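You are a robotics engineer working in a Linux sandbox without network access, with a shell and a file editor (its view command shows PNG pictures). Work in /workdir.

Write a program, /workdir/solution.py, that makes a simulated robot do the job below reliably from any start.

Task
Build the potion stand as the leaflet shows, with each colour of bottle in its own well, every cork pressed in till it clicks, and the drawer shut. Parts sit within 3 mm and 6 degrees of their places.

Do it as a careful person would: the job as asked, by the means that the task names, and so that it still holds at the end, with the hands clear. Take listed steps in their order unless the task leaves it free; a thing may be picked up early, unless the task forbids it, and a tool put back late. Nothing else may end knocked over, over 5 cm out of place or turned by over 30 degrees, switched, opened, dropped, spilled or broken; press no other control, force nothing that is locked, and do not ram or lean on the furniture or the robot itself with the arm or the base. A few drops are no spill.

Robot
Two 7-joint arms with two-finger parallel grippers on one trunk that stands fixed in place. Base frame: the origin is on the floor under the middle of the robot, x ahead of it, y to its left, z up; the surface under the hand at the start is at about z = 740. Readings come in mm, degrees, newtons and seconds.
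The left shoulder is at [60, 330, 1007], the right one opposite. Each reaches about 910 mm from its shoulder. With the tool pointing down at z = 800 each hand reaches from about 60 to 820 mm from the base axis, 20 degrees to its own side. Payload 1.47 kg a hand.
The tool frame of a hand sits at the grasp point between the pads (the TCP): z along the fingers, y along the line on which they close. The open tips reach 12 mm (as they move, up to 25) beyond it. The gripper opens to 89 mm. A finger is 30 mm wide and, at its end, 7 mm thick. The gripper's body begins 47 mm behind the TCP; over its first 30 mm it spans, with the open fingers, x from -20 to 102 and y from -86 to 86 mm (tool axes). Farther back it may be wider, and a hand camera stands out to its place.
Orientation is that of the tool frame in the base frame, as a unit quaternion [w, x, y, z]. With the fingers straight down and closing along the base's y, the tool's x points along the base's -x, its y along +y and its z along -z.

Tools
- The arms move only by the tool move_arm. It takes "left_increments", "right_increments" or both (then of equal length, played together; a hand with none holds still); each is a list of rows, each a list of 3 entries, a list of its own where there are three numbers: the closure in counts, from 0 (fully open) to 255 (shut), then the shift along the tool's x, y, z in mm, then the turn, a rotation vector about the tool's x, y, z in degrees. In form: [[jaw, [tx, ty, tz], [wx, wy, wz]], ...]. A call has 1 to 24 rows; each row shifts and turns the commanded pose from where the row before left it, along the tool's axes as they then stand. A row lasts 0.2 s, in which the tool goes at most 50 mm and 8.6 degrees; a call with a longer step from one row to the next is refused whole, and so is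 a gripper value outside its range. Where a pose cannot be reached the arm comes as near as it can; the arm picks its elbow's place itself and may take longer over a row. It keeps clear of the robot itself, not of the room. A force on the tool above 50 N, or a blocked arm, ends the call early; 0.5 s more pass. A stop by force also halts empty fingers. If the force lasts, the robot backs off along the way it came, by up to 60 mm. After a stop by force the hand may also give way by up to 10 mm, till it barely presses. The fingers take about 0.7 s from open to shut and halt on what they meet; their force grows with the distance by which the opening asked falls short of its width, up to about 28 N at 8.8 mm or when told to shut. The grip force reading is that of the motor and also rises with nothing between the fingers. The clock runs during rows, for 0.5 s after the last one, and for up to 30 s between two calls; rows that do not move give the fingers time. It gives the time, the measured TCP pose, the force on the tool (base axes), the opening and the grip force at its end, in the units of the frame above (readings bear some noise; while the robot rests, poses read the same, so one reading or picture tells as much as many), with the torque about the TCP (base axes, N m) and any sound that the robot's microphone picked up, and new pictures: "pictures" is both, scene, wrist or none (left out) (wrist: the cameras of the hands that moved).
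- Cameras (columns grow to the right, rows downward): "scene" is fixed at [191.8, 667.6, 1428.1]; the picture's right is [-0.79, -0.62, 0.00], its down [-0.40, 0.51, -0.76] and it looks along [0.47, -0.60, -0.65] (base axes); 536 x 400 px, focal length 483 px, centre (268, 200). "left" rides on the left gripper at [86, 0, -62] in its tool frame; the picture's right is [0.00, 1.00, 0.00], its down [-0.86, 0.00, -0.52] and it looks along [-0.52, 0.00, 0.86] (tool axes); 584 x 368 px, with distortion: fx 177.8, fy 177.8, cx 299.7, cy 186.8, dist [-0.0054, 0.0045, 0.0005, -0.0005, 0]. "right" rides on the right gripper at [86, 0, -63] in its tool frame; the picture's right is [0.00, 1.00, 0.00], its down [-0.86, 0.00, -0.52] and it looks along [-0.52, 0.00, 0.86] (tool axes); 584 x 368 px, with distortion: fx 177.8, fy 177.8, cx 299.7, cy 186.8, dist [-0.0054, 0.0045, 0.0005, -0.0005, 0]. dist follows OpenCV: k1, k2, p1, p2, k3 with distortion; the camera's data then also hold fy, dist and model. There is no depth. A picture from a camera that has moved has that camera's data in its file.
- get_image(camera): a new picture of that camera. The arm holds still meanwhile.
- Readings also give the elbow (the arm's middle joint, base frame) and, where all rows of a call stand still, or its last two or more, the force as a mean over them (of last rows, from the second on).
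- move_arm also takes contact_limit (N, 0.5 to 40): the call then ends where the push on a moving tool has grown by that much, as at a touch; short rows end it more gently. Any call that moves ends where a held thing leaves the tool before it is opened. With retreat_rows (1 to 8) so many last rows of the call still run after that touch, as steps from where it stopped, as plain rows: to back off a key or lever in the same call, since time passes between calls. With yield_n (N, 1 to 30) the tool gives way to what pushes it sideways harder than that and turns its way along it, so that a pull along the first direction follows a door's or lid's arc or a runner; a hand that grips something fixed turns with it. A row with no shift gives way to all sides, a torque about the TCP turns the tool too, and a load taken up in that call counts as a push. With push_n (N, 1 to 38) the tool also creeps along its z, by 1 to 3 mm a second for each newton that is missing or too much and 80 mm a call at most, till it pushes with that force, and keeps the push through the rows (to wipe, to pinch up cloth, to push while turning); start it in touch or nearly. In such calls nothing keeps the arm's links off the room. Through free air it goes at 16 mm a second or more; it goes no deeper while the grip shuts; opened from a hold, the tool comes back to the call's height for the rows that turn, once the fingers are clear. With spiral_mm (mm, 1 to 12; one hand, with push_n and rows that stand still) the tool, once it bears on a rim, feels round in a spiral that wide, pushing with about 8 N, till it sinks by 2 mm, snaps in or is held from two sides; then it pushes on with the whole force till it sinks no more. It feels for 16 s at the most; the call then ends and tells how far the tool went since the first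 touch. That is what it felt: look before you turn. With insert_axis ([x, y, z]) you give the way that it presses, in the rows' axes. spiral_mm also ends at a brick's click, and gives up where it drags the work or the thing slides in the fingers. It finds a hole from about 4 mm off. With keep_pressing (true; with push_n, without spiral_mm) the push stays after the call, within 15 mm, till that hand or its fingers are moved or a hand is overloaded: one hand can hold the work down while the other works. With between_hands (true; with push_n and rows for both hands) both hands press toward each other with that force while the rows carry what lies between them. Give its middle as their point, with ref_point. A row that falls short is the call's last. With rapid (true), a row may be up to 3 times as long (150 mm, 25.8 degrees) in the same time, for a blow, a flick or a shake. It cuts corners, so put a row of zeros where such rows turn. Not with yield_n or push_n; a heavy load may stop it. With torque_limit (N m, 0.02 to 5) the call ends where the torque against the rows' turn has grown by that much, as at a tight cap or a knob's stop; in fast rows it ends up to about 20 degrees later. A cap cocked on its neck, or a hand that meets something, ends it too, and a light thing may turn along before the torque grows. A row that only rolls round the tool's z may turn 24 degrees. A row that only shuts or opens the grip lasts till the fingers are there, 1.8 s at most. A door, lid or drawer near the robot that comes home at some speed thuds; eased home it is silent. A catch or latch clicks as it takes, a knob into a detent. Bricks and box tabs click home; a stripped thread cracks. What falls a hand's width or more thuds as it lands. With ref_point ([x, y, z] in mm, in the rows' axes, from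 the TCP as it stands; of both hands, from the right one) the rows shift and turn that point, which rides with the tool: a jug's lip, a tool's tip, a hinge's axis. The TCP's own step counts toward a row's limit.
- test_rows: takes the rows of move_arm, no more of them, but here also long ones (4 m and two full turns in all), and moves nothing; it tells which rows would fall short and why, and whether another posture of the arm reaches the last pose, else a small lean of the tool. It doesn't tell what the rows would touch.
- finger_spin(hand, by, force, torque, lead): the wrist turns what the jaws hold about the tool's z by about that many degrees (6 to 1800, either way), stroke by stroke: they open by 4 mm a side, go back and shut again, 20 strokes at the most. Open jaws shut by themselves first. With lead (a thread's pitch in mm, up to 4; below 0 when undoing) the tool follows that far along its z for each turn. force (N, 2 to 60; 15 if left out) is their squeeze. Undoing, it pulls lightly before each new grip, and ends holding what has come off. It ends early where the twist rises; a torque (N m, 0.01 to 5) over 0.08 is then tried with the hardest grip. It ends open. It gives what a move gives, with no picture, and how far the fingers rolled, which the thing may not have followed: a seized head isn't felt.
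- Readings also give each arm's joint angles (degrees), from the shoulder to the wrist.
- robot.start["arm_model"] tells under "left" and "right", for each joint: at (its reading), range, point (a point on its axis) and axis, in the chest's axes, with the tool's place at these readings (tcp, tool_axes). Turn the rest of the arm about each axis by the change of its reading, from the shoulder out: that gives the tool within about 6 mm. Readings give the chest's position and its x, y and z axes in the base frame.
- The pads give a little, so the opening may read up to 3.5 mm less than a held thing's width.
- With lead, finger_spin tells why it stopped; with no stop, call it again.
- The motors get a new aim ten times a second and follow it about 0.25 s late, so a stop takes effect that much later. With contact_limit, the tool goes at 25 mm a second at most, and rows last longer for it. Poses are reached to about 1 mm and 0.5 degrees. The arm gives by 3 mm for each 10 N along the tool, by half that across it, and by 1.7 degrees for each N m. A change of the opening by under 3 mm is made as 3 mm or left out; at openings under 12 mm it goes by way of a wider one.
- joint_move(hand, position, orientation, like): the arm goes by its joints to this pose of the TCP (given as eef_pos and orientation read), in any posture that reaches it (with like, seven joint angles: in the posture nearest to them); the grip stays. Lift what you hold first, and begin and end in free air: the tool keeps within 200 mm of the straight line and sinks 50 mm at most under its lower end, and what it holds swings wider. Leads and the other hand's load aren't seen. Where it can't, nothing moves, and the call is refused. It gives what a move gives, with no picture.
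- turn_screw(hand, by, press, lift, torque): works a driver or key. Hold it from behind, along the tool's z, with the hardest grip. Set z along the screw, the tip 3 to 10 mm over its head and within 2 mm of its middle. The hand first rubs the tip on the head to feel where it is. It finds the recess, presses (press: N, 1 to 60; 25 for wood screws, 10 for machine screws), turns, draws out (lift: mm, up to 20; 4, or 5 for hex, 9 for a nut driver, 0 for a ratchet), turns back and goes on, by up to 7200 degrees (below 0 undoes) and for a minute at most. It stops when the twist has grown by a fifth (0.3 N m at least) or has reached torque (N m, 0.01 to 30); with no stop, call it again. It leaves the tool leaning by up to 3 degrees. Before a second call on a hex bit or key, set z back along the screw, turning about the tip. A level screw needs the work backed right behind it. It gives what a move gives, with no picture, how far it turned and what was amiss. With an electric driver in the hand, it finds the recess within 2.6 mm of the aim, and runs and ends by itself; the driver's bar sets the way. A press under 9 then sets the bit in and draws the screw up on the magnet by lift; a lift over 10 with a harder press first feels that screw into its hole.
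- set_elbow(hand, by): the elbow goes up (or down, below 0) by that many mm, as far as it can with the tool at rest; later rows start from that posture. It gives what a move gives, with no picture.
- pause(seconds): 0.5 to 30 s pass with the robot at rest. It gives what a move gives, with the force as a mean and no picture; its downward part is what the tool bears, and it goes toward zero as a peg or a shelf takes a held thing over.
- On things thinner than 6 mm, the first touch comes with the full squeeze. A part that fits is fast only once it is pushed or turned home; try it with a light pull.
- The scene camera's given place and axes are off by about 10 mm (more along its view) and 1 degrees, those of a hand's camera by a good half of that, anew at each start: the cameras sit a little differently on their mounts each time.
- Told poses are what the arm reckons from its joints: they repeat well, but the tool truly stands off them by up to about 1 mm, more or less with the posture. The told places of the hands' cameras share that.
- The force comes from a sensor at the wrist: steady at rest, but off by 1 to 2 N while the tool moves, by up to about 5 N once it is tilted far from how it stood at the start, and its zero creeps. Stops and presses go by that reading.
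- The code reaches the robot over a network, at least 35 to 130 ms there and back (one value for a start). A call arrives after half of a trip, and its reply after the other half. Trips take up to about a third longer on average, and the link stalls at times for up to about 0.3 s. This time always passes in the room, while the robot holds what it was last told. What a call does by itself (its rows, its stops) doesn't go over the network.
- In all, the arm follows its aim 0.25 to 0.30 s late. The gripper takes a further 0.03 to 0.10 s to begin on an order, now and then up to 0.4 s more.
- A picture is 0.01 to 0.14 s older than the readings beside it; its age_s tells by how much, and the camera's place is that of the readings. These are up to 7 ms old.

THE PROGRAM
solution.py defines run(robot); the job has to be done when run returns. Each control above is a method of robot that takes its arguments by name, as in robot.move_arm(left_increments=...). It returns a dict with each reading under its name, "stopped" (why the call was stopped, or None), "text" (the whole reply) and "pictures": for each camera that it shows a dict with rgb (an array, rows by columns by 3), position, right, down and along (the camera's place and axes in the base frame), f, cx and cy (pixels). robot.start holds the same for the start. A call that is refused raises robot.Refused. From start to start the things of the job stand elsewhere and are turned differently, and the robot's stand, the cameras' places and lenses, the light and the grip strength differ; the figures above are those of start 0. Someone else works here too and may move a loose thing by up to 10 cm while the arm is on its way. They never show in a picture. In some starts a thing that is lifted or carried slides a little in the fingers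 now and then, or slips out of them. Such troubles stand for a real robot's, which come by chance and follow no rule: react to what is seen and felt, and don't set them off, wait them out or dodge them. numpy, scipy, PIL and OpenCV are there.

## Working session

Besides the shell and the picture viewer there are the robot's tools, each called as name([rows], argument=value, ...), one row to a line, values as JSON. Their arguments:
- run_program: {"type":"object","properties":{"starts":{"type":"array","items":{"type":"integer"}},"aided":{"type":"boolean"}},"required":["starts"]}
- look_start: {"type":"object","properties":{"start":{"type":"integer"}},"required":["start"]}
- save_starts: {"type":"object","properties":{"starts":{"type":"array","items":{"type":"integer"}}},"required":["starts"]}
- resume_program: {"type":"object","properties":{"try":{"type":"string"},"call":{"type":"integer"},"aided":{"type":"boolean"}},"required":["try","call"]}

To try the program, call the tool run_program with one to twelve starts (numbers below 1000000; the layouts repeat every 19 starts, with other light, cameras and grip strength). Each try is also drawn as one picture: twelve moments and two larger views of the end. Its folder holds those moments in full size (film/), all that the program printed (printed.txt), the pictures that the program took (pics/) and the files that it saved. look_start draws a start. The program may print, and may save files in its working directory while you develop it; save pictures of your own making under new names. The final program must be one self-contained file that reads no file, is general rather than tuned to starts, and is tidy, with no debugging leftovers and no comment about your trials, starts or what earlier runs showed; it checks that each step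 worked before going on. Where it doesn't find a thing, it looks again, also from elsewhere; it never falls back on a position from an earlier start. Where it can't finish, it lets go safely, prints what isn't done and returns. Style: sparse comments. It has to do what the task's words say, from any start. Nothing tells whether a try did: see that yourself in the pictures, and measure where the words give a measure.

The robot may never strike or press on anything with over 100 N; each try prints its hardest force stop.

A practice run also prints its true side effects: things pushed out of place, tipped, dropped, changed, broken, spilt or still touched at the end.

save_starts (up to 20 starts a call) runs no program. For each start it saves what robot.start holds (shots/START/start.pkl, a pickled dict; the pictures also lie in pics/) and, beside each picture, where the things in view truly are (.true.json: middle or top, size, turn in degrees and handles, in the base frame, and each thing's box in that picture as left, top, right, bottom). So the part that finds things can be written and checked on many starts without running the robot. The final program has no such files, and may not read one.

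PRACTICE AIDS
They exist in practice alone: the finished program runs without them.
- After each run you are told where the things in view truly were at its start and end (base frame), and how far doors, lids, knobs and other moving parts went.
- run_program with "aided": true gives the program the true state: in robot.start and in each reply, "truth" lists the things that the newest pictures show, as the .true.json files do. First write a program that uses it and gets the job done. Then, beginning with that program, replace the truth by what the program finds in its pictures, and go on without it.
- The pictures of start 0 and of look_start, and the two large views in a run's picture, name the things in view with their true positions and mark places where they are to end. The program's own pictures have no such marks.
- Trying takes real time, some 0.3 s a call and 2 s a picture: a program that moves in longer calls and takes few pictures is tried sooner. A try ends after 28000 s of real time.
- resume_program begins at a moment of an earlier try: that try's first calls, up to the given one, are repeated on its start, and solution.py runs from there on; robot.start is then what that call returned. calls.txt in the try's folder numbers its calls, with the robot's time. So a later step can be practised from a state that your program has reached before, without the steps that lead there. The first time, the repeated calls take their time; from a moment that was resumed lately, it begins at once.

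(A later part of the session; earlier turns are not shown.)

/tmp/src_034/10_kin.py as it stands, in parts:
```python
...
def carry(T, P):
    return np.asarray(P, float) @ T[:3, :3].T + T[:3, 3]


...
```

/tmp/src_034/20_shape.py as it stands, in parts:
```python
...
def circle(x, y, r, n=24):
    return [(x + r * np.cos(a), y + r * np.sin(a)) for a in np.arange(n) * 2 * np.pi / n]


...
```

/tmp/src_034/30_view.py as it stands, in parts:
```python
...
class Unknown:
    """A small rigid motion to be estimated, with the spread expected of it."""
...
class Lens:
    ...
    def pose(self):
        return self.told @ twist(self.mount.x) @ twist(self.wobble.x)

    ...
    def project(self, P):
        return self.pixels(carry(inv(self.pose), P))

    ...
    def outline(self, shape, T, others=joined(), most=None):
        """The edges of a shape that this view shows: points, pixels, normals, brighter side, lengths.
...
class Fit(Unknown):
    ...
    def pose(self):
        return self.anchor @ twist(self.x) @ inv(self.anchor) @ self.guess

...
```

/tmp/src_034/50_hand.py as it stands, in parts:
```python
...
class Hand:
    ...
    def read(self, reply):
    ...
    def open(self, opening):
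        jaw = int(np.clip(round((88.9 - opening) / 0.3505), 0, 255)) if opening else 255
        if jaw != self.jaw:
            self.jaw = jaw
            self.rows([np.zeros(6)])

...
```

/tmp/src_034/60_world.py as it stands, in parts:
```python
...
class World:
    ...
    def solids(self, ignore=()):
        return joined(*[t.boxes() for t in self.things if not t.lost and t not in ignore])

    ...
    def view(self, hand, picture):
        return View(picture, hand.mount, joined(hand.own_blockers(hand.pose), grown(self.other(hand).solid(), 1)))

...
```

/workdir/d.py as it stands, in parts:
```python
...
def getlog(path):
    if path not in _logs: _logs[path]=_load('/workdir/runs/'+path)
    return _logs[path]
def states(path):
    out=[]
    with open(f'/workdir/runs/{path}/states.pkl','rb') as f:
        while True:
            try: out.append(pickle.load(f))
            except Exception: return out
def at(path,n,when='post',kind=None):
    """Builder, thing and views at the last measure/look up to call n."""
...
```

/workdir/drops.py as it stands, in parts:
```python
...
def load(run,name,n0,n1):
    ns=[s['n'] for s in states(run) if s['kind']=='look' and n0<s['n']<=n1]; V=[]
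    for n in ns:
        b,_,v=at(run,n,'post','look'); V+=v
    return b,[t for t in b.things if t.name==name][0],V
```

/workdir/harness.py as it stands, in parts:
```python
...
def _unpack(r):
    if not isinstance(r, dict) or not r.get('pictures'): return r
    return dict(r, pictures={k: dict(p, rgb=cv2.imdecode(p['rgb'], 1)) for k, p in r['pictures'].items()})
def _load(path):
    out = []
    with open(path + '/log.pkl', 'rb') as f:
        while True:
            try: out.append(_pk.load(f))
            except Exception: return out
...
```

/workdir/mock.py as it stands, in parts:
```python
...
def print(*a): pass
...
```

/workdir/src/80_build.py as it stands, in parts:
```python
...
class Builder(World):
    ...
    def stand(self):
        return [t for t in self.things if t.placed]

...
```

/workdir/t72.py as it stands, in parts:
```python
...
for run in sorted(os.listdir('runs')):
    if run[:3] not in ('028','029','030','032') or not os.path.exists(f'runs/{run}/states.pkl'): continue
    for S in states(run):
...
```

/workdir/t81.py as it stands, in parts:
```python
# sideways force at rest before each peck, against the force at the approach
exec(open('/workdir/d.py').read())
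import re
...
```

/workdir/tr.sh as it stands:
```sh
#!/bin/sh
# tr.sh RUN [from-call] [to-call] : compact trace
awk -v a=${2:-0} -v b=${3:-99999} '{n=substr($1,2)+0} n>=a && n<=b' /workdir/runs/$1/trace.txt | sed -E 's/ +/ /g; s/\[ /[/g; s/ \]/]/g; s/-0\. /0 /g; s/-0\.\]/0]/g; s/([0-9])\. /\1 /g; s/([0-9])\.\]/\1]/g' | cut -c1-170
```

View /workdir/v/m.png

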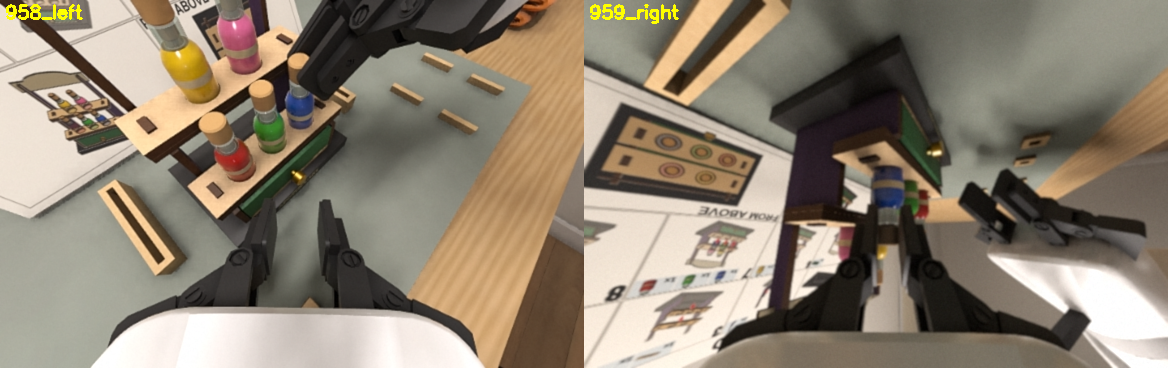

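```bash
cd /workdir; for r in 029 030 032 033 039; do echo $r ok $(cat runs/${r}_*/trace.txt | grep -c "roam .* True [0-9]") none $(cat runs/${r}_*/trace.txt | grep -c "roam .* True None"); done; grep -c "True None" runs/03[39]_*/trace.txt | grep -v ":0"; sed -n 243,281p src/80_build.py; ./tr.sh 039_start98 360 680 | grep "pick\|insert\|short\|measure\|TROUB\|sits\|peck" | cut -c1-150 | head -60
```

```text
029 ok 70 none 0
030 ok 81 none 1
032 ok 94 none 1
033 ok 90 none 1
039 ok 113 none 14
runs/033_start73/trace.txt:1
runs/039_start100/trace.txt:1
runs/039_start101/trace.txt:2
runs/039_start98/trace.txt:11
        """Brings a hand's camera to where it best shows a part against its seat.

        If the other hand holds the part, final is that hand's pose at the seat."""
        mate, at = self.other(hand), thing.pose
        pose, obstacles = mate.pose, joined(self.obstacles(), mate.solid())
        hand.open(30)
        if final is not None:
            swept = [placed(mate.boxes(mate.opening + 16, mate.opening), T) for T in (final, final @ shift(z=-45))]
            obstacles = joined(obstacles, *swept)
            pose = moved(final, (self.engagement(thing) + 3) * unit(self.goal(thing)[1]))
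            at = pose @ mate.grip
        fits = [Fit(t.shape, T, [3, 3, 3, 2, 2, 2]) for t, T in [(thing, at)] + [(h, h.pose) for h in thing.hosts]]
        joints = list(zip(carry(at, JOINTS[thing.shape]), fits[1:] * 2))
        weights = np.ones(3) - 0.8 * unit(self.goal(thing)[1]) ** 2 * (final is not None)
        others, own = self.solids([thing, *thing.hosts]), self.lens(mate, pose)
        own.blockers, blockers = mate.own_blockers(pose), placed(mate.boxes(), pose)

        def cost(T):
            lens = self.lens(hand, T)
            lens.blockers = joined(lens.blockers, blockers)
            return 4 * max(0.4, Problem([own, lens], fits, others).doubt(joints, weights))

        best = np.inf, None, None
        if not afresh and self.clearance(hand, hand.q, hand.boxes(), obstacles) > 14:
            best = cost(hand.pose), None, None
        options = self.viewpoints(hand, np.mean([p for p, _ in joints], 0), obstacles, 20)
        options = [(cost(T) + 0.3 + 0.6 * (1 + T[2, 2]), T) for T in options
                   if best[0] > 2.1 and not hand.failed_near(T)
                   and not (afresh and gap(T @ hand.camera, hand.pose @ hand.camera)[0] < 70)]
        for least, T in sorted(options, key=lambda o: o[0]):
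            q = self.reachable(hand, T, 20, obstacles) if least < best[0] - 0.1 else None
            if q is not None and least + hand.chain.strain(q)[0] / 3 < best[0] and self.route(hand, T, q):
                best = least + hand.chain.strain(q)[0] / 3, T, q
        log("watch", best[0], best[2])
        if best[1] is not None:
            hand.failures.append(best[1])
            self.travel(hand, *best[1:], may_park=False)
            hand.failures.pop()

[364 524s] insert l tilt20 az-4 cam-0.3 room7.9 +9
[378 544s] measure 0.73 1735 0.69 109 [-0.3 0.1 0.5 0 0 0] [1.7 0.2 0 -0.9 -0.2 0.3]
[382 548s] measure 0.72 1676 0.67 92 [0 0 0.6 0 0 0.1] [0.1 0.2 -0.4 0 0.4 -0.1]
[384 553s] peck [-0.3 -0.2 4.8 0 0.1 -0.2] [0.1 0.3 0] True
[387 557s] peck [-0.2 -0.5 0.1 -0.1 -0.1 -0.1] [1.1 0 2.6] False
[389 557s] measure 0.71 1694 0.57 81 [0.3 0.2 0.7 0 0.1 0.2] [-1 0.1 0.4 -0.4 -1.3 0.1]
[389 557s] short [0]
[393 561s] measure 0.7 1709 0.67 94 [0.2 -0.1 0.6 0 0.1 -0.1] [0 -0.4 -0.5 0.1 0.1 -0.1]
[393 561s] sits yellow bottle [0 -0.1 -0.3 0.1 0.1 0]
[393 561s] pick pink bottle l tilt20 az99 cam0.3 room8.0 +16
[407 583s] insert l tilt20 az-5 cam0.3 room1.4 +9
[425 612s] measure 0.66 1751 0.68 96 [-0.3 0.3 0.4 0 -0.1 0.1] [-1.5 -0.2 -0.2 -1.1 -0.4 -0.4]
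[429 616s] measure 0.69 1657 0.62 73 [-0.4 0.1 0.4 0 -0.1 0] [0 -0.7 -0.3 -0.4 -3.1 -0.2]
[432 618s] measure 0.68 1651 0.56 100 [-0.2 0.1 0.5 0 -0.1 0.1] [0.5 0.1 0.1 0 3.8 0.1]
[435 620s] measure 0.69 1659 0.71 71 [-0.4 -0.1 0.4 0 -0.1 0] [-1.5 -0.3 -0.5 0.2 -3.9 0.1]
[437 624s] peck [-0.3 -0.4 4.7 -0.1 -0.2 0.2] [0.3 -0.1 0.7] True
[439 626s] peck [-0.3 -0.4 5 0.2 0.1 -0.3] [0.2 -0.3 0.7] True
[441 630s] peck [-0.6 -0.3 4.8 0 0 -0.2] [0.1 -0.2 0.6] True
[443 632s] peck [0.2 0.6 5 0 0.1 -0.1] [0.1 -0.1 0.6] True
[445 635s] peck [0 -0.2 4.8 0 0 0.4] [0.1 -0.2 0.7] True
[447 638s] peck [0.5 0.6 4.8 0 0 0.4] [-0.1 -0.2 0.4] True
[450 639s] measure 0.68 1649 0.46 93 [-0.4 0.1 0.5 0 -0.1 -0.1] [0.7 -0.1 -0.1 0 3.7 0]
[453 642s] measure 0.69 1661 0.69 70 [-0.3 -0.2 0.4 0 -0.1 0] [-1.3 0.2 -0.5 0.4 -4.6 0.2]
[456 644s] measure 0.67 1649 0.49 93 [-0.3 0 0.4 0 -0.1 0] [1.6 0 0.8 0 4.4 0.1]
[459 646s] measure 0.69 1663 0.7 64 [-0.2 -0.1 0.5 0 -0.1 0] [-1 0.4 -0.5 -0.3 -4.5 0]
[461 650s] peck [-0.3 -0.1 4.8 -0.1 -0.1 0.2] [-0.1 0.1 0.6] True
[463 654s] peck [-0.5 -0.4 4.7 -0.1 0 -0.3] [0.1 0 0.7] True
[465 656s] peck [0.5 0.1 5.2 -0.1 0 -0.3] [-0.4 0 0.8] True
[467 659s] peck [-0.5 0.6 4.8 0.3 -0.2 0.2] [0.1 -0.1 0.6] True
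[469 662s] peck [-0.2 -0.2 4.6 -0.1 0 0.2] [0.2 0.2 0.5] True
[471 665s] peck [0.4 0.2 4.8 -0.1 -0.2 0.1] [0 -0.1 0.6] True
[472 666s] TROUBLE no clear way for the right hand False
[472 666s] insert l tilt25 az-2 cam0.4 room1.7 +9
[489 697s] measure 0.67 1739 0.64 119 [-0.1 -0.1 0.4 0 -0.1 0] [1.3 -0.4 0 0.3 3.6 0.2]
[493 701s] measure 0.67 1668 0.67 65 [0 0 0.5 0 -0.1 0] [-1.1 0.2 0.3 -0.3 -1.5 -0.1]
[495 705s] peck [0.4 -0.3 4.7 0 -0.1 0] [0.1 -0.3 0.7] True
[497 708s] peck [0.2 0.1 4.9 -0.1 -0.5 -0.1] [0.5 -0.1 1.1] True
[499 711s] peck [0.4 -0.4 4.9 0.3 0 -0.2] [0.1 0 0.7] True
[501 714s] peck [0.7 0.3 4.7 0.1 0.1 -0.2] [0.1 0.1 0.8] True
[503 717s] peck [-0.1 0 4.9 -0.2 0.2 0.4] [0.5 0.1 0.8] True
[505 720s] peck [0.6 0 4.7 0.2 0 0.4] [0.5 -0.1 0.7] True
[508 721s] measure 0.67 1671 0.52 86 [-0.3 0 0.4 0 -0.1 0] [-1.3 -0.2 -1.8 0.1 -2.4 0.1]
[511 723s] measure 0.66 1666 0.49 80 [-0.1 0 0.5 0 -0.1 0] [0 0.1 -0.2 -0.7 -3.4 -0.3]
[514 725s] measure 0.67 1611 0.51 121 [-0.3 -0.1 0.5 0 0 0.1] [-1.3 0.9 -1.3 -0.8 -4 -0.4]
[517 728s] measure 0.7 1635 0.48 127 [-0.2 -0.1 0.4 0 0 0] [0.2 -0.2 -0.4 -0.5 -3.5 -0.3]
[519 732s] peck [0.1 -0.4 6.7 0 0.2 0.2] [0.3 0.2 0.6] True
[521 734s] peck [0.3 -0.9 6.9 0 0.1 -0.3] [0.5 0.2 0.8] True
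[523 737s] peck [0.6 0.1 6.9 0 0.1 -0.3] [0.3 0 0.6] True
[525 740s] peck [-0.6 -0.7 6.7 -0.1 0.2 -0.4] [0.5 0.2 0.7] True
[527 743s] peck [0.8 -0.8 7 -0.4 -0.4 0.2] [0.4 0.2 0.9] True
[529 746s] peck [-0.3 0.8 7.1 -0.1 0.1 0.1] [0.5 0.3 0.9] True
[530 746s] TROUBLE no clear way for the right hand False
[530 746s] insert l tilt36 az21 cam0.6 room1.7 +9
[546 784s] measure 0.65 1209 0.5 108 [-0.4 -0.3 0.2 0.1 -0.1 0] [-1.7 0 4.2 0.7 5.1 0.5]
[550 788s] measure 0.7 1096 0.69 77 [-0.3 -0.1 0 0.1 -0.1 0] [0.7 -0.1 0.4 -0.3 4.1 -0.2]
[553 791s] measure 0.65 1070 0.64 51 [-0.2 0 0.2 0.1 -0.1 0] [0.4 -0.2 0.6 -0.5 1.9 -0.3]
[556 793s] measure 0.58 1063 0.6 46 [-0.2 0 0.4 0 -0.1 0] [-0.3 0.1 -0.1 0 2.1 0]
[558 798s] peck [0.4 -1.1 3.2 -0.1 0.1 20.1] [0.1 0 0.7] True
[560 801s] peck [0 -0.4 2.9 -0.1 0.1 20.1] [-0.1 -0.2 0.9] True
[562 804s] peck [0.6 0.1 3.1 0 0.1 19.6] [0.1 0.1 0.6] True
```

```bash
cd /workdir; ./tr.sh 039_start98 563 680 | grep "pick\|insert\|short\|measure\|TROUB\|sits\|peck" | cut -c1-130 | awk '!/peck/ || NR%3==0' | head -50; ./tr.sh 039_start98 393 436 | grep "part\|closed\|confirm\|watch" | cut -c1-150; ls runs/039_start98/pics | grep png | sed 's/.png//' | sort -n | awk -F_ '$1>410 && $1<500' | tr '\n' ' '
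```

```text
[568 813s] peck [0.8 -0.2 3.1 0 0.1 20.2] [0.1 0.1 0.7] True
[571 814s] measure 0.63 1074 0.49 19 [-0.2 -0.3 0.3 0.1 -0.1 0] [-0.4 0.1 0.7 -0.1 0.8 -0.1]
[576 824s] peck [-0.1 0.3 2.5 0.1 0.1 19.8] [-0.2 0 0.5] True
[583 834s] peck [0.4 -0.2 2.4 0.2 0.2 20.3] [0 0.1 0.6] True
[595 853s] measure 0.7 1602 0.32 39 [0.1 -0.6 0.7 0.1 0 0.2] [-0.2 -0.4 1.3 -0.7 -2.7 -0.2]
[595 853s] TROUBLE no clear way for the right hand False
[595 853s] insert l tilt22 az-15 cam0.4 room2.2 +4
[613 893s] measure 0.67 1565 0.55 95 [0.2 -0.2 0.3 0 0 0.2] [2.1 0.5 -1.5 0.1 -1.8 0]
[617 897s] measure 0.65 1406 0.69 54 [0.1 -0.2 0.5 0 0 0] [2.3 -0.3 -1.2 0.8 0.8 0.3]
[620 900s] measure 0.64 1374 0.78 52 [0 -0.4 0.4 0 0 0] [0.8 0.3 -0.2 0.3 0.6 0.1]
[624 908s] peck [0 -0.1 4.9 0.1 0.1 -20] [-0.5 0 0.3] True
[630 916s] peck [-0.2 0 3.9 0.1 0.1 -20] [-0.2 -0.2 0.2] True
[635 920s] measure 0.65 1376 0.69 35 [0.1 -0.3 0.4 0 0 0.1] [-0.4 -0.2 0.4 0.1 1 0]
[637 925s] peck [0.1 0.2 4.7 -0.1 0.1 -20.1] [-0.5 0 0.3] True
[643 934s] peck [0 0 4.7 -0.2 0.1 -20.1] [-0.7 0.1 0.4] True
[655 950s] measure 0.7 1090 0.6 53 [-0.2 -0.2 0.1 0 0 -0.1] [0.3 -0.2 0.3 0.6 1.3 0.2]
[658 953s] measure 0.69 1125 0.56 48 [-0.1 -0.3 0.1 0 0 0] [-0.6 0 0.4 0.4 -1 0.1]
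[662 960s] peck [0.3 -0.2 3.5 0 0 -20] [-0.4 -0.1 -0.2] True
[668 969s] peck [1.8 0.5 5.3 0 -0.2 -20] [0 0.2 0.8] True
[673 973s] measure 0.71 1003 0.6 34 [-0.2 -0.2 0.2 0 0 0] [0.9 -0.1 -0.4 0.4 2.1 0.1]
[673 973s] short [0.2]
[677 977s] measure 0.71 1385 0.69 159 [-0.1 -0.2 0.5 0 0 -0.1] [-0.7 0.5 0.1 0.6 0.3 0]
[677 977s] sits pink bottle [-0.6 0.4 -0.3 0.6 0.4 0]
[677 977s] pick green bottle l tilt20 az131 cam-0.3 room8.0 +16
[393 561s] part [67 67 66]
[403 578s] confirm 0.63 88 [-0.6 -0.1 0.1 0 0.2 -0.1]
[406 582s] closed 24.1 23.2 [0 -0.4 -0.1 -0.2 0 -0.3] [0.2 0.3 0]
[417 598s] watch 5.68 [71.3 22.7 0 141.3 -103.1 67.6 163.7]
[425 612s] part [66 66 66 66 36 40 39]
[429 616s] part [62 64 64 52 51 39 55]
[432 618s] part [50 50 55 47 46 36 35]
[435 620s] part [73 0 0 0 0 0 0]
421_left 422_right 425_left 426_right 432_left 433_right 436_left 437_right 448_left 470_left 471_right 474_left 475_right 477_left 478_right 480_left 481_right 496_left 497_right 499_left 
```

```bash
cd /workdir; cat show.py | head -40; cat t80.py | head -40; sed -n '/^class Fit/,$p' src/30_view.py
```

```text
import sys,pickle,cv2,numpy as np
# show.py scale ncols files...  (rotates wrist pictures by 180)
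sc=float(sys.argv[1]); nc=int(sys.argv[2]); ims=[]
for f in sys.argv[3:]:
    im=pickle.load(open(f,'rb'))['rgb'][:,:,::-1] if f.endswith('pkl') else cv2.imread(f)
    if im.shape[1]==584: im=im[::-1,::-1]
    im=cv2.resize(im,(int(584*sc),int(368*sc)),interpolation=cv2.INTER_CUBIC)
    cv2.putText(im,f.split('/')[-1],(3,14),0,0.5,(0,0,255),1); ims.append(im)
while len(ims)%nc: ims.append(np.zeros_like(ims[0]))
cv2.imwrite('/workdir/v/a.png',np.vstack([np.hstack(ims[i:i+nc]) for i in range(0,len(ims),nc)]))
import re,glob,numpy as np,collections
np.set_printoptions(precision=1,suppress=True,linewidth=200)
D=collections.defaultdict(list)
for f in sorted(glob.glob('runs/03[02]_*/trace.txt')+glob.glob('runs/02[6-9]_*/trace.txt')):
    name=None
    for l in open(f):
        m=re.search(r'\] pick (.*) [lr] tilt',l)
        if m: name=m.group(1); name='cork' if 'cork' in name else name.split()[-1]
        if '] peck' in l and 'True' in l:
            a=[np.array(x.split(),float) for x in re.findall(r'\[([-\d\. e+]+)\]',l)]; D[name].append((f[5:16],a[0][:3],a[1]))
for k,v in D.items():
    F=np.array([x[2] for x in v]); ax=0 if k=='drawer' else 2
    print(k,len(v),np.quantile(F[:,ax],[0,.1,.25,.5,.75,.9,1]))
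by=collections.defaultdict(list)
for r,p,f in D['drawer']: by[r].append(np.r_[p[0],f])
for r,v in by.items(): v=np.array(v); print(r,len(v),'level',np.quantile(v[:,0],[0,.5,1]),'F median',np.median(v[:,1:],0),'min',v[:,1:].min(0),'max',v[:,1:].max(0))
class Fit(Unknown):
    """A shape near a pose; spread holds in the anchor's frame. Only the listed views count, if any."""

    def __init__(self, shape, pose, spread, anchor=None, views=None):
        super().__init__(spread)
        self.shape, self.guess, self.views = shape, pose, views
        self.anchor = frame(pose[:3, 3]) if anchor is None else anchor
        self.support = self.seen = 0.0

    @property
    def pose(self):
        return self.anchor @ twist(self.x) @ inv(self.anchor) @ self.guess

    def boxes(self):
        return placed(grown(self.shape.boxes, 0.6), self.pose)

    def scatter(self, views, others=joined(), rounds=5, count=300):
        """Random search for the start of the fit."""
        rng = np.random.default_rng(0)
        width = self.spread.copy()
        for _ in range(rounds):
            X = self.x + rng.normal(size=(count, 6)) * width * (np.arange(count) > 0)[:, None]
            R = self.anchor[:3, :3] @ Rotation.from_rotvec(np.radians(X[:, 3:])).as_matrix()
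            score, total = -0.004 * ((X / self.spread) ** 2).sum(1), 1e-9
            matches = np.zeros(count)
            for view in self.views or views:
                P, _, normal, _, weight = view.outline(self.shape, self.pose, others, 250)
                P = carry(inv(self.anchor @ twist(self.x)), P)
                matches += view.match(P @ R.transpose(0, 2, 1) + carry(self.anchor, X[:, None, :3]), normal, weight)
                total += weight.sum()
            elite = X[np.argsort(-score - matches / total)[:count // 15]]
            self.x, width = elite[0], 0.75 * elite.std(0) + 0.2 * width


class Problem:
    """Fits seen in views. Unknown are the fits, the wobble of views that aren't steady and, if asked, the mounts."""

    def __init__(self, views, fits, others=joined(), mounts=False, steady=False):
        self.views, self.fits, self.others = views, fits, others
        cameras = [v.wobble for v in views if not steady] + [v.mount for v in views if mounts]
        self.unknowns = list(dict.fromkeys(fits + cameras))
        self.columns = {u: slice(6 * i, 6 * i + 6) for i, u in enumerate(self.unknowns)}
        self.prior = np.concatenate([u.spread for u in self.unknowns]) ** -2.0

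    def equations(self):
        for view, (i, fit) in product(self.views, enumerate(self.fits)):
            if fit.views and view not in fit.views:
                continue
            around = joined(self.others, *[f.boxes() for f in self.fits if f is not fit])
            P, uv, normal, brighter, length = view.outline(fit.shape, fit.pose, around)
            if not len(P):
                continue
            pull = (((view.project(P + 0.1 * np.eye(3)[:, None]) - uv) * normal).sum(2) / (normal ** 2).sum(1)).T * 10
            J = np.zeros((len(P), len(self.prior)))
            for unknown, T, sign in ((fit, fit.anchor @ twist(fit.x), 1), (view.wobble, view.pose, -1),
                                     (view.mount, view.pose, -1)):
                if unknown in self.columns:
                    lever = np.radians(np.cross(P - T[:3, 3], pull))
                    J[:, self.columns[unknown]] = sign * np.c_[pull @ T[:3, :3], lever @ T[:3, :3]]
            yield view, (uv, normal, brighter), J, length, np.full(len(P), i)

    def solve(self, reaches=(3, 2, 1.5, 1.2)):
        """Robust least squares on the edges. Each fit learns how much of it was seen, and how well it agrees."""
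        for reach in reaches:
            rows = [(*view.edges(*marks, reach), *rest) for view, marks, *rest in self.equations()]
            if not rows:
                return
            offset, strength, J, length, owner = map(np.concatenate, zip(*rows))
            x = np.concatenate([u.x for u in self.unknowns])
            step = np.zeros(len(x))
            for scale in (1.0, 0.6, 0.4, 0.35):
                weight = 4 * strength * length / (1 + ((offset - J @ step) / (scale * reach)) ** 2) ** 2
                normal = J.T @ (J * weight[:, None]) + np.diag(self.prior)
                step = np.linalg.solve(normal, J.T @ (weight * offset) - self.prior * x)
            for u in self.unknowns:
                u.x = u.x + step[self.columns[u]]
        agree = np.minimum(2 * strength, 1) * np.exp(-((offset - J @ step) / 0.8) ** 2)
        for i, fit in enumerate(self.fits):
            fit.seen = length[owner == i].sum()
            fit.support = (agree * length)[owner == i].sum() / (fit.seen + 2)

    def doubt(self, joints, weights):
        """How uncertain the views leave the first fit's place, at the worst of these (point, other fit) pairs."""
        normal = np.diag(self.prior) + sum(J.T @ (J * length[:, None]) for _, _, J, length, _ in self.equations())
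        covariance, worst = np.linalg.inv(normal), 0.0
        for p, other in joints:
            A = np.zeros((3, len(normal)))
            for fit, sign in (self.fits[0], 1), (other, -1):
                R, lever = fit.anchor[:3, :3], p - fit.anchor[:3, 3]
                A[:, self.columns[fit]] = sign * np.c_[R, np.radians(np.cross(R.T, lever)).T]
            worst = max(worst, np.diag(A @ covariance @ A.T) @ weights)
        return np.sqrt(worst)
```

```bash
cd /workdir; cat d.py | head -50; cat > t84.py <<'E'
# overlay of measure states: t84.py RUN n1 n2 ...
import sys,pickle
exec(open('/workdir/d.py').read())
run=sys.argv[1]; L=_load('runs/'+run); S=[]
with open(f'runs/{run}/states.pkl','rb') as f:
    while True:
        try: S.append(pickle.load(f))
        except Exception: break
class R: start=_unpack(L[0]); Refused=Exception
rows=[]
for n in map(int,sys.argv[2:]):
    st=next(s for s in S if s['n']==n); b=Builder(R); row=[]
    for t,(nm,p,lost,pl) in zip(b.things,st['post']): t.pose,t.lost,t.placed=p,lost,pl
    th=next(t for t in b.things if t.name==st['thing'])
    for k,(h,hs) in enumerate(zip(b.hands,st['hands'])):
        h.pose,h.q,h.opening=hs[:3]; h.mount.x=hs[3]
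    for k,h in enumerate(b.hands):
        pic=_unpack(L[n-1+k][2])['pictures'][h.side]; v=b.view(h,pic); v.wobble=Unknown([1]*6); v.wobble.x=st['wob'][k-2]
        c=v.project(carry(th.pose,(0,0,8))[None])[0]; r=max(25,42*178/np.linalg.norm(v.pose[:3,3]-th.pose[:3,3])); z=200/r
        im=cv2.warpAffine(pic['rgb'][:,:,::-1],np.array([[1/z,0,c[0]-r],[0,1/z,c[1]-r]]),(400,400),flags=cv2.WARP_INVERSE_MAP|cv2.INTER_CUBIC); raw=im.copy()
        for t in b.stand()+[th]:
            P,uv,*_=v.outline(t.shape,t.pose,b.solids([t]))
            for u in (uv-c+r)*z: cv2.circle(im,tuple(np.rint(u).astype(int).tolist()),1,(0,255,0) if t is th else (255,255,0),-1)
        cv2.putText(im,f'{n} {h.side}',(5,20),0,.6,(0,0,255),2); row+=[raw,im]
    rows.append(np.hstack(row))
cv2.imwrite('v/m.png',np.vstack(rows))
E
OMP_NUM_THREADS=1 python t84.py 039_start98 435 556 620
```

```text
"""All dev helpers in one namespace: exec(open('d.py').read())"""
exec(open('/workdir/dev.py').read())
exec(compile(open('/workdir/harness.py').read(),'harness.py','exec'))
import io,contextlib,os
def stock(path,fresh=False):
    path='/workdir/runs/'+path; c=path+'/stock.pkl'; b=Builder(Tape(None,path))
    if fresh or not os.path.exists(c):
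        b.calibrate(); V=b.take_stock()
        pickle.dump(([(t.pose,t.lost) for t in b.things],[(h.mount.x,h.white) for h in b.hands]),open(c,'wb'))
    P,H=pickle.load(open(c,'rb'))[-2:]
    for t,p in zip(b.things,P): t.pose,t.lost=p
    for h,p in zip(b.hands,H): h.mount.x,h.white=getattr(p[0],'x',p[0]),p[1]
    return b
def replay(path,upto=None,quiet=True):
    """Replays a run up to a call; returns the Builder and the views taken."""
    seen=[]; keep=[]
    o1,o2=World.look,Builder.__init__
    def look(s,h): v=o1(s,h); seen.append(v); v.n=s.robot.n; return v
    def init(s,r): keep.append(s); o2(s,r)
    World.look,Builder.__init__=look,init
    try:
        with contextlib.redirect_stdout(io.StringIO() if quiet else sys.stdout): _run(Tape(None,'/workdir/runs/'+path,upto))
    except (EndOfLog,Trouble) as e: print(e)
    World.look,Builder.__init__=o1,o2
    return keep[0],seen
_logs={}
def getlog(path):
    if path not in _logs: _logs[path]=_load('/workdir/runs/'+path)
    return _logs[path]
def states(path):
    out=[]
    with open(f'/workdir/runs/{path}/states.pkl','rb') as f:
        while True:
            try: out.append(pickle.load(f))
            except Exception: return out
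def at(path,n,when='post',kind=None):
    """Builder, thing and views at the last measure/look up to call n."""
    S=[s for s in states(path) if s['n']<=n and kind in (None,s['kind'])][-1]; L=getlog(path); n=S['n']
    class R: start=_unpack(L[0]); Refused=_Refused
    b=Builder(R); by={t.name:t for t in b.things}
    for t,(nm,p,l,pl) in zip(b.things,S[when]): t.pose,t.lost,t.placed,t.done=p,l,pl,pl
    for h,(p,q,o,m,ld,w),wh in zip(b.hands,S['hands'],S['white']):
        h.pose,h.aimed,h.q,h.opening,h.mount.x,h.width,h.white=p,p,q,o,m,w,wh
        if ld: h.load,h.grip=by[ld],inv(p)@by[ld].pose
    V=[]
    for k,w in zip((n-1,n),S['wob']) if S['kind']=='measure' else [(n,np.zeros(6))]:
        h=getattr(b,L[k][1]['camera'])
        v=View(_unpack(L[k][2])['pictures'][h.side],h.mount,joined(h.own_blockers(h.pose),grown(b.other(h).solid(),1))); v.white=h.white
        if when=='post': v.wobble.x=w
        V.append(v)Traceback (most recent call last):
  File "/workdir/t84.py", line 14, in <module>
    th=next(t for t in b.things if t.name==st['thing'])
StopIteration
```

View /workdir/v/m.png

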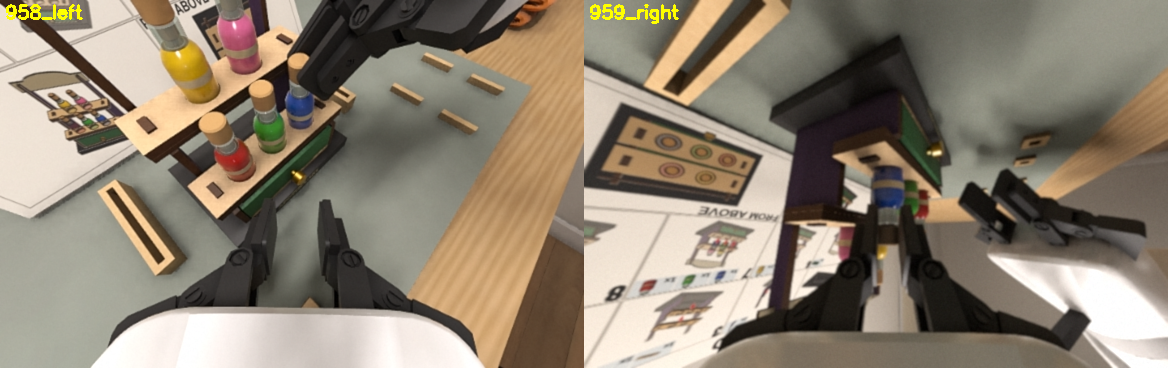

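```bash
cd /workdir; sed -n '51,58p' d.py | cut -c1-160; cat > t84.py <<'E'
# overlay of measure states: t84.py RUN n1 n2 ...
import sys,pickle
exec(open('/workdir/d.py').read())
run=sys.argv[1]; rows=[]
for n in map(int,sys.argv[2:]):
    b,th,V=at(run,n,kind='measure')[:3]; row=[]; L=getlog(run)
    for k,(h,v) in enumerate(zip(b.hands,V)):
        pic=_unpack(L[n-1+k][2])['pictures'][h.side]
        c=v.project(carry(th.pose,(0,0,12))[None])[0]; r=max(25,42*178/np.linalg.norm(v.pose[:3,3]-th.pose[:3,3])); z=180/r
        im=cv2.warpAffine(pic['rgb'][:,:,::-1],np.array([[1/z,0,c[0]-r],[0,1/z,c[1]-r]]),(360,360),flags=cv2.WARP_INVERSE_MAP|cv2.INTER_CUBIC); raw=im.copy()
        for t in b.stand()+[th]:
            P,uv,*_=v.outline(t.shape,t.pose,b.solids([t]))
            for u in (uv-c+r)*z: cv2.circle(im,tuple(np.rint(u).astype(int).tolist()),1,(0,255,0) if t is th else (255,255,0),-1)
        cv2.putText(im,f'{n} {h.side}',(5,20),0,.6,(0,0,255),2); row+=[raw,im]
    rows.append(np.hstack(row))
cv2.imwrite('v/m.png',np.vstack(rows))
E
OMP_NUM_THREADS=1 python t84.py 039_start98 435 556 620
```

```text
    return b,by.get(S['thing']),V
```

View /workdir/v/m.png

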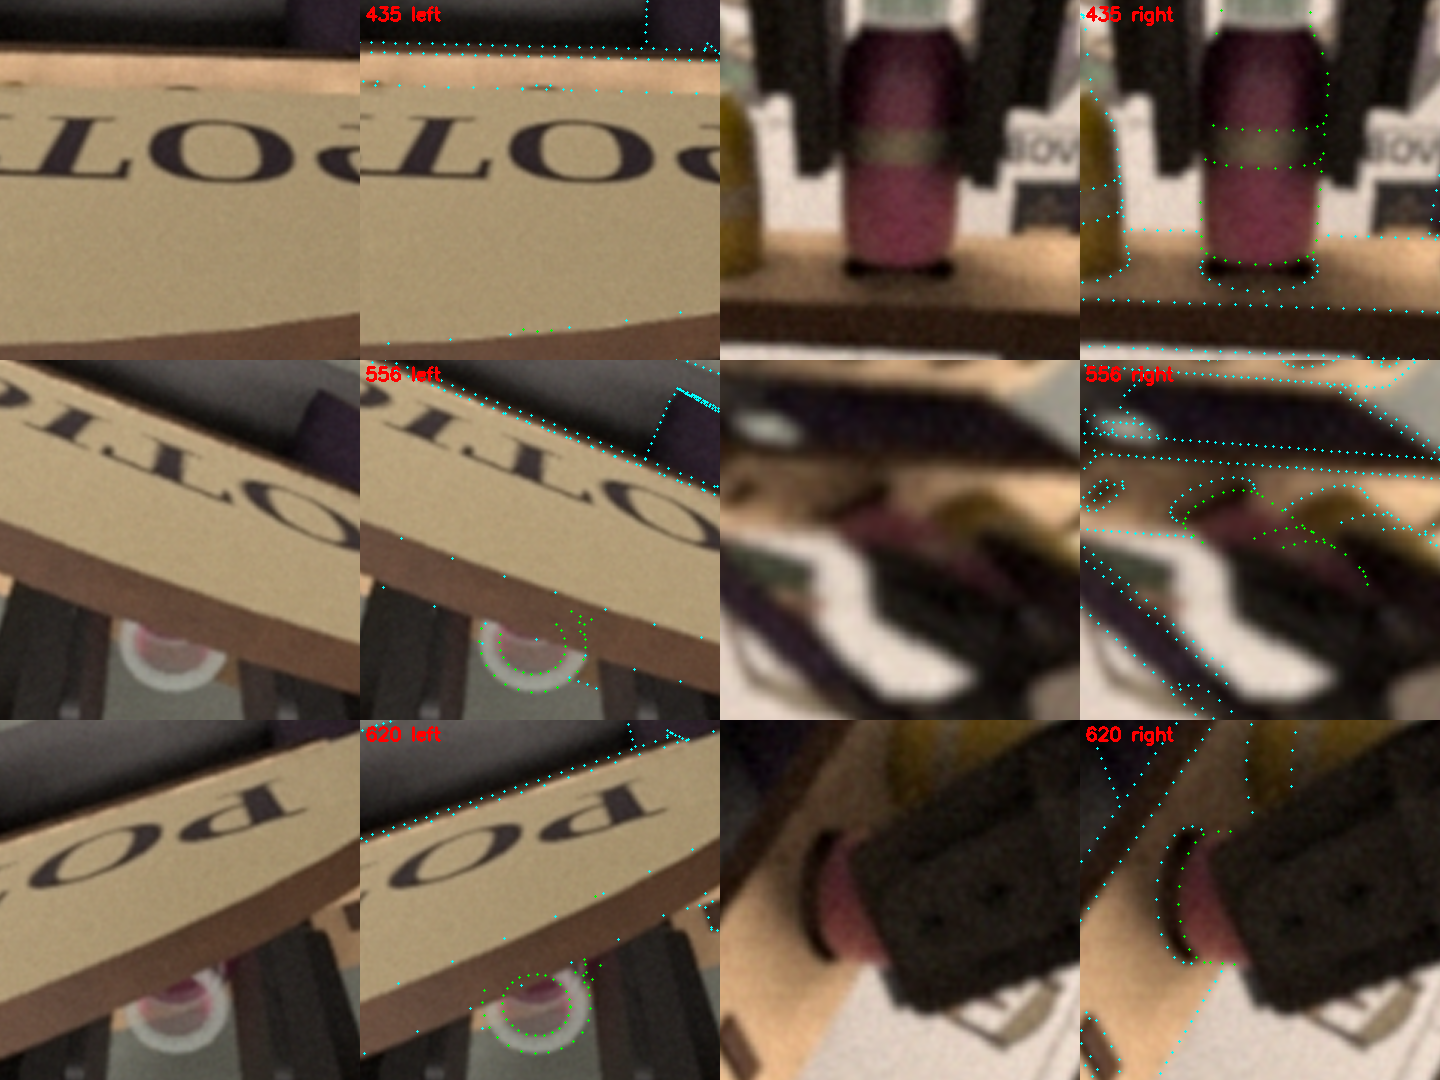

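```bash
cd /workdir; cat > t85.py <<'E'
import re,glob,numpy as np,collections,sys
rows=[]
for f in sorted(sum([glob.glob(f'runs/{r}_*/trace.txt') for r in sys.argv[1:]],[])):
    name=None; cur=None
    for l in open(f):
        m=re.search(r'\] pick (.*) [lr] tilt',l)
        if m: name=m.group(1); cur=None
        m=re.search(r'\] insert (.*)',l)
        if m:
            if cur is None: cur=dict(run=f[5:-10],name=name,st=m.group(1),w=[],p=0,last=None); rows.append(cur)
        if cur:
            m=re.search(r'\] watch (\S+)',l)
            if m: cur['w'].append(float(m.group(1)))
            if '] peck' in l: cur['p']+=1; cur['last']=re.findall(r'\[([-\d\. e+]+)\]',l)[0].split()[:2]
kinds=collections.defaultdict(list)
for r in rows:
    k='cork' if 'cork' in r['name'] else 'upper bottle' if r['name'].split()[0] in('pink','yellow') else r['name'].split()[-1]
    if r['w']: kinds[k].append((r['w'][0],r['p']))
    if r['p']>6: print(r['run'],r['name'],r['st'],r['w'],r['p'],r['last'])
for k,v in kinds.items():
    v=np.array(v); print(k,len(v),'watch',np.quantile(v[:,0],[.5,.9,1]).round(1),'pecks',np.quantile(v[:,1],[.5,.9,.97,1]).round(1), 'pecks if watch>3.3:',v[v[:,0]>3.3,1].astype(int).tolist())
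c=collections.defaultdict(list)
for r in rows:
    if r['name'].split()[0] in('pink','yellow') and r['w']: c[r['name'].split()[0],'cam up/far' if float(re.search(r'cam(\S+)',r['st']).group(1))>0 else 'cam near'].append((r['w'][0],r['p']))
for k,v in c.items(): v=np.array(v); print(k,len(v),v.mean(0).round(1),v.max(0))
E
python t85.py 029 030 032 033 037 039; sed -n '/^class Stance/,/^class Transfer/p' src/75_plan.py
```

```text
029_start42 left side l tilt25 az0 cam-0.4 room8.0 +9 [2.18] 10 ['-0.4', '0.1']
029_start44 right side r tilt25 az-1 cam-0.4 room8.0 +9 [2.18, 2.3, 2.11] 26 ['-0.4', '-0.5']
030_start47 right side l tilt25 az0 cam-0.4 room8.0 +9 [2.1] 8 ['-0.', '-0.6']
030_start47 drawer r tilt0 az-96 cam0.0 room2.1 +9 [3.87, 4.01, 3.51, 2.63, 4.15, 3.56, 2.71, 4.15, 3.56, 4.72] 109 ['0.2', '0.1']
030_start48 left side l tilt25 az1 cam-0.4 room8.0 +9 [2.19] 7 ['-0.1', '0.3']
030_start53 sign r tilt0 az-94 cam0.0 room8.0 +9 [3.5] 7 ['0.8', '-0.']
032_start65 cork of the red bottle r tilt45 az-39 cam-0.7 room8.0 +9 [3.11] 7 ['0.2', '0.']
032_start66 left side r tilt25 az0 cam-0.4 room8.0 +9 [2.07] 8 ['-0.3', '-0.8']
032_start68 drawer r tilt0 az-68 cam0.0 room2.1 +9 [3.96, 3.45, 3.95, 5.64] 37 ['1.1', '-0.8']
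033_start75 sign r tilt0 az161 cam-0.0 room8.0 +9 [3.5, 3.86] 13 ['-0.2', '0.2']
033_start77 right side r tilt25 az2 cam-0.4 room8.0 +9 [2.17] 7 ['0.2', '0.3']
039_start98 left side l tilt25 az-4 cam-0.4 room8.0 +9 [2.24, 2.09] 13 ['0.1', '0.']
039_start98 pink bottle l tilt20 az-5 cam0.3 room1.4 +9 [5.68, 3.97, 4.46, 2.39, 1.97, 4.69, 6.56, 3.51, 3.71] 54 ['-0.5', '0.7']
039_start99 left side l tilt25 az0 cam-0.4 room8.0 +9 [2.1] 10 ['-0.5', '0.4']
side 82 watch [2.1 2.2 2.4] pecks [ 1.  5. 10. 26.] pecks if watch>3.3: []
shelf 82 watch [2.3 2.5 3.4] pecks [1. 1. 1. 2.] pecks if watch>3.3: [1]
sign 41 watch [3.5 3.8 4.9] pecks [ 1.   2.   6.4 13. ] pecks if watch>3.3: [1, 2, 1, 2, 1, 1, 1, 1, 1, 1, 1, 1, 7, 1, 1, 1, 1, 1, 1, 1, 1, 1, 2, 1, 1, 13, 4, 1, 1, 1, 2, 1, 2, 2, 1, 1, 1]
drawer 41 watch [3.7 4.1 5.8] pecks [  1.    1.   29.8 109. ] pecks if watch>3.3: [1, 1, 1, 1, 1, 1, 1, 1, 109, 1, 1, 1, 1, 1, 1, 1, 1, 1, 1, 37, 1, 1, 1, 1, 1, 1, 1, 1, 1, 1, 1, 1, 1, 1]
upper bottle 82 watch [2.3 3.4 5.7] pecks [ 1.   1.   1.6 54. ] pecks if watch>3.3: [3, 1, 1, 1, 1, 1, 1, 1, 54]
bottle 124 watch [2.7 3.3 3.4] pecks [1.  2.  3.3 6. ] pecks if watch>3.3: [1, 1, 1, 2, 2, 4, 1, 1, 2, 1, 2, 1, 4, 3, 1, 4, 1]
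cork 186 watch [3.  3.7 4.3] pecks [1. 1. 1. 7.] pecks if watch>3.3: [1, 1, 1, 1, 1, 1, 1, 1, 1, 1, 1, 1, 1, 1, 1, 1, 1, 1, 1, 1, 1, 1, 1, 1, 1, 1, 1, 1, 1, 1, 1, 1, 1, 1, 1, 1, 1, 1, 2, 1, 1, 1, 1, 1, 1, 1, 1, 1, 1, 1, 1, 1, 1, 1, 1, 1]
('yellow', 'cam up/far') 10 [2.6 1. ] [3.57 1.  ]
('pink', 'cam up/far') 22 [3.2 3.5] [ 5.68 54.  ]
('yellow', 'cam near') 31 [2.3 1. ] [2.84 2.  ]
('pink', 'cam near') 19 [2.3 1. ] [2.47 1.  ]
class Stance:
    """A hand on a part at some place: the loaded hand comes or goes along way, the open one along its fingers."""

    def __init__(self, hand, grip, at, way, obstacles, spares, rises=(0,)):
        self.hand, self.grip, self.at, self.way, self.obstacles = hand, grip, at, way, obstacles
        self.cost = np.inf
        reach = np.linalg.norm(carry(at @ grip.pose, (0, 0, -279)) - hand.chain.points[0])
        for rise, spare in product(rises, spares) if 200 < reach < 735 else ():
            self.pose, self.opening = moved(at @ grip.pose, rise * UP), grip.width + spare
            self.room = box_gap(placed(hand.boxes(self.opening, grip.width), self.pose), obstacles, 8)
            if self.room > 0.9:
                self.off, self.rise = self.pose @ shift(z=-45), rise
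                self.cost = grip.cost / 2 + abs(reach - 480) / 250 + 0.5 / self.room + 4 / spare + rise / 3
                self.cost += (12 - box_gap(placed(WRIST, self.pose), obstacles, 12)) / 6
                self.cost += 1.5 * hand.failed_near(self.pose)
                break

    @cached_property
    def q(self):
        """Joint angles on the part, off it with open fingers, and along the way with the load; or None."""
        hand, margin = self.hand, min(self.room, 2) - 0.5
        for q in hand.chain.postures(self.pose)[:3]:
            ends = [World.straight(hand, q, self.pose, end, hand.boxes(opening), self.obstacles, margin)
                    for end, opening in ((self.off, self.opening), (moved(self.pose, self.way), self.grip.width))]
            if hand.chain.strain(q) < 3.5 and not any(end is None for end in ends):
                return q, *ends
        return None

    @property
    def strain(self):
        return self.hand.chain.strain(self.q).max()


def stances(hand, grip, shape, pose, *rest):
    """A grip's stances on a part, the best first; a shelf is rather not turned end for end."""
    found = [Stance(hand, grip, at, *rest) for at in alike(shape, pose)]
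    if shape in SHELVES:
        found[1].cost += 3
    return sorted([s for s in found if s.cost < np.inf], key=lambda s: s.cost)


def pick_ups(hand, grip, shape, pose, obstacles):
    return stances(hand, grip, shape, pose, 26 * UP, obstacles, (16, 9, 5), (0, 1, 2.2))


def best_stance(options, enough=2):
    """The easiest of the first few stances that the arm can really take, with its cost."""
    able = islice((s for s in sorted(options, key=lambda s: s.cost) if s.cost < np.inf and s.q is not None), enough)
    return min([(s.cost + s.strain / 2, s) for s in able], key=lambda c: c[0], default=(np.inf, None))


class Transfer:
```

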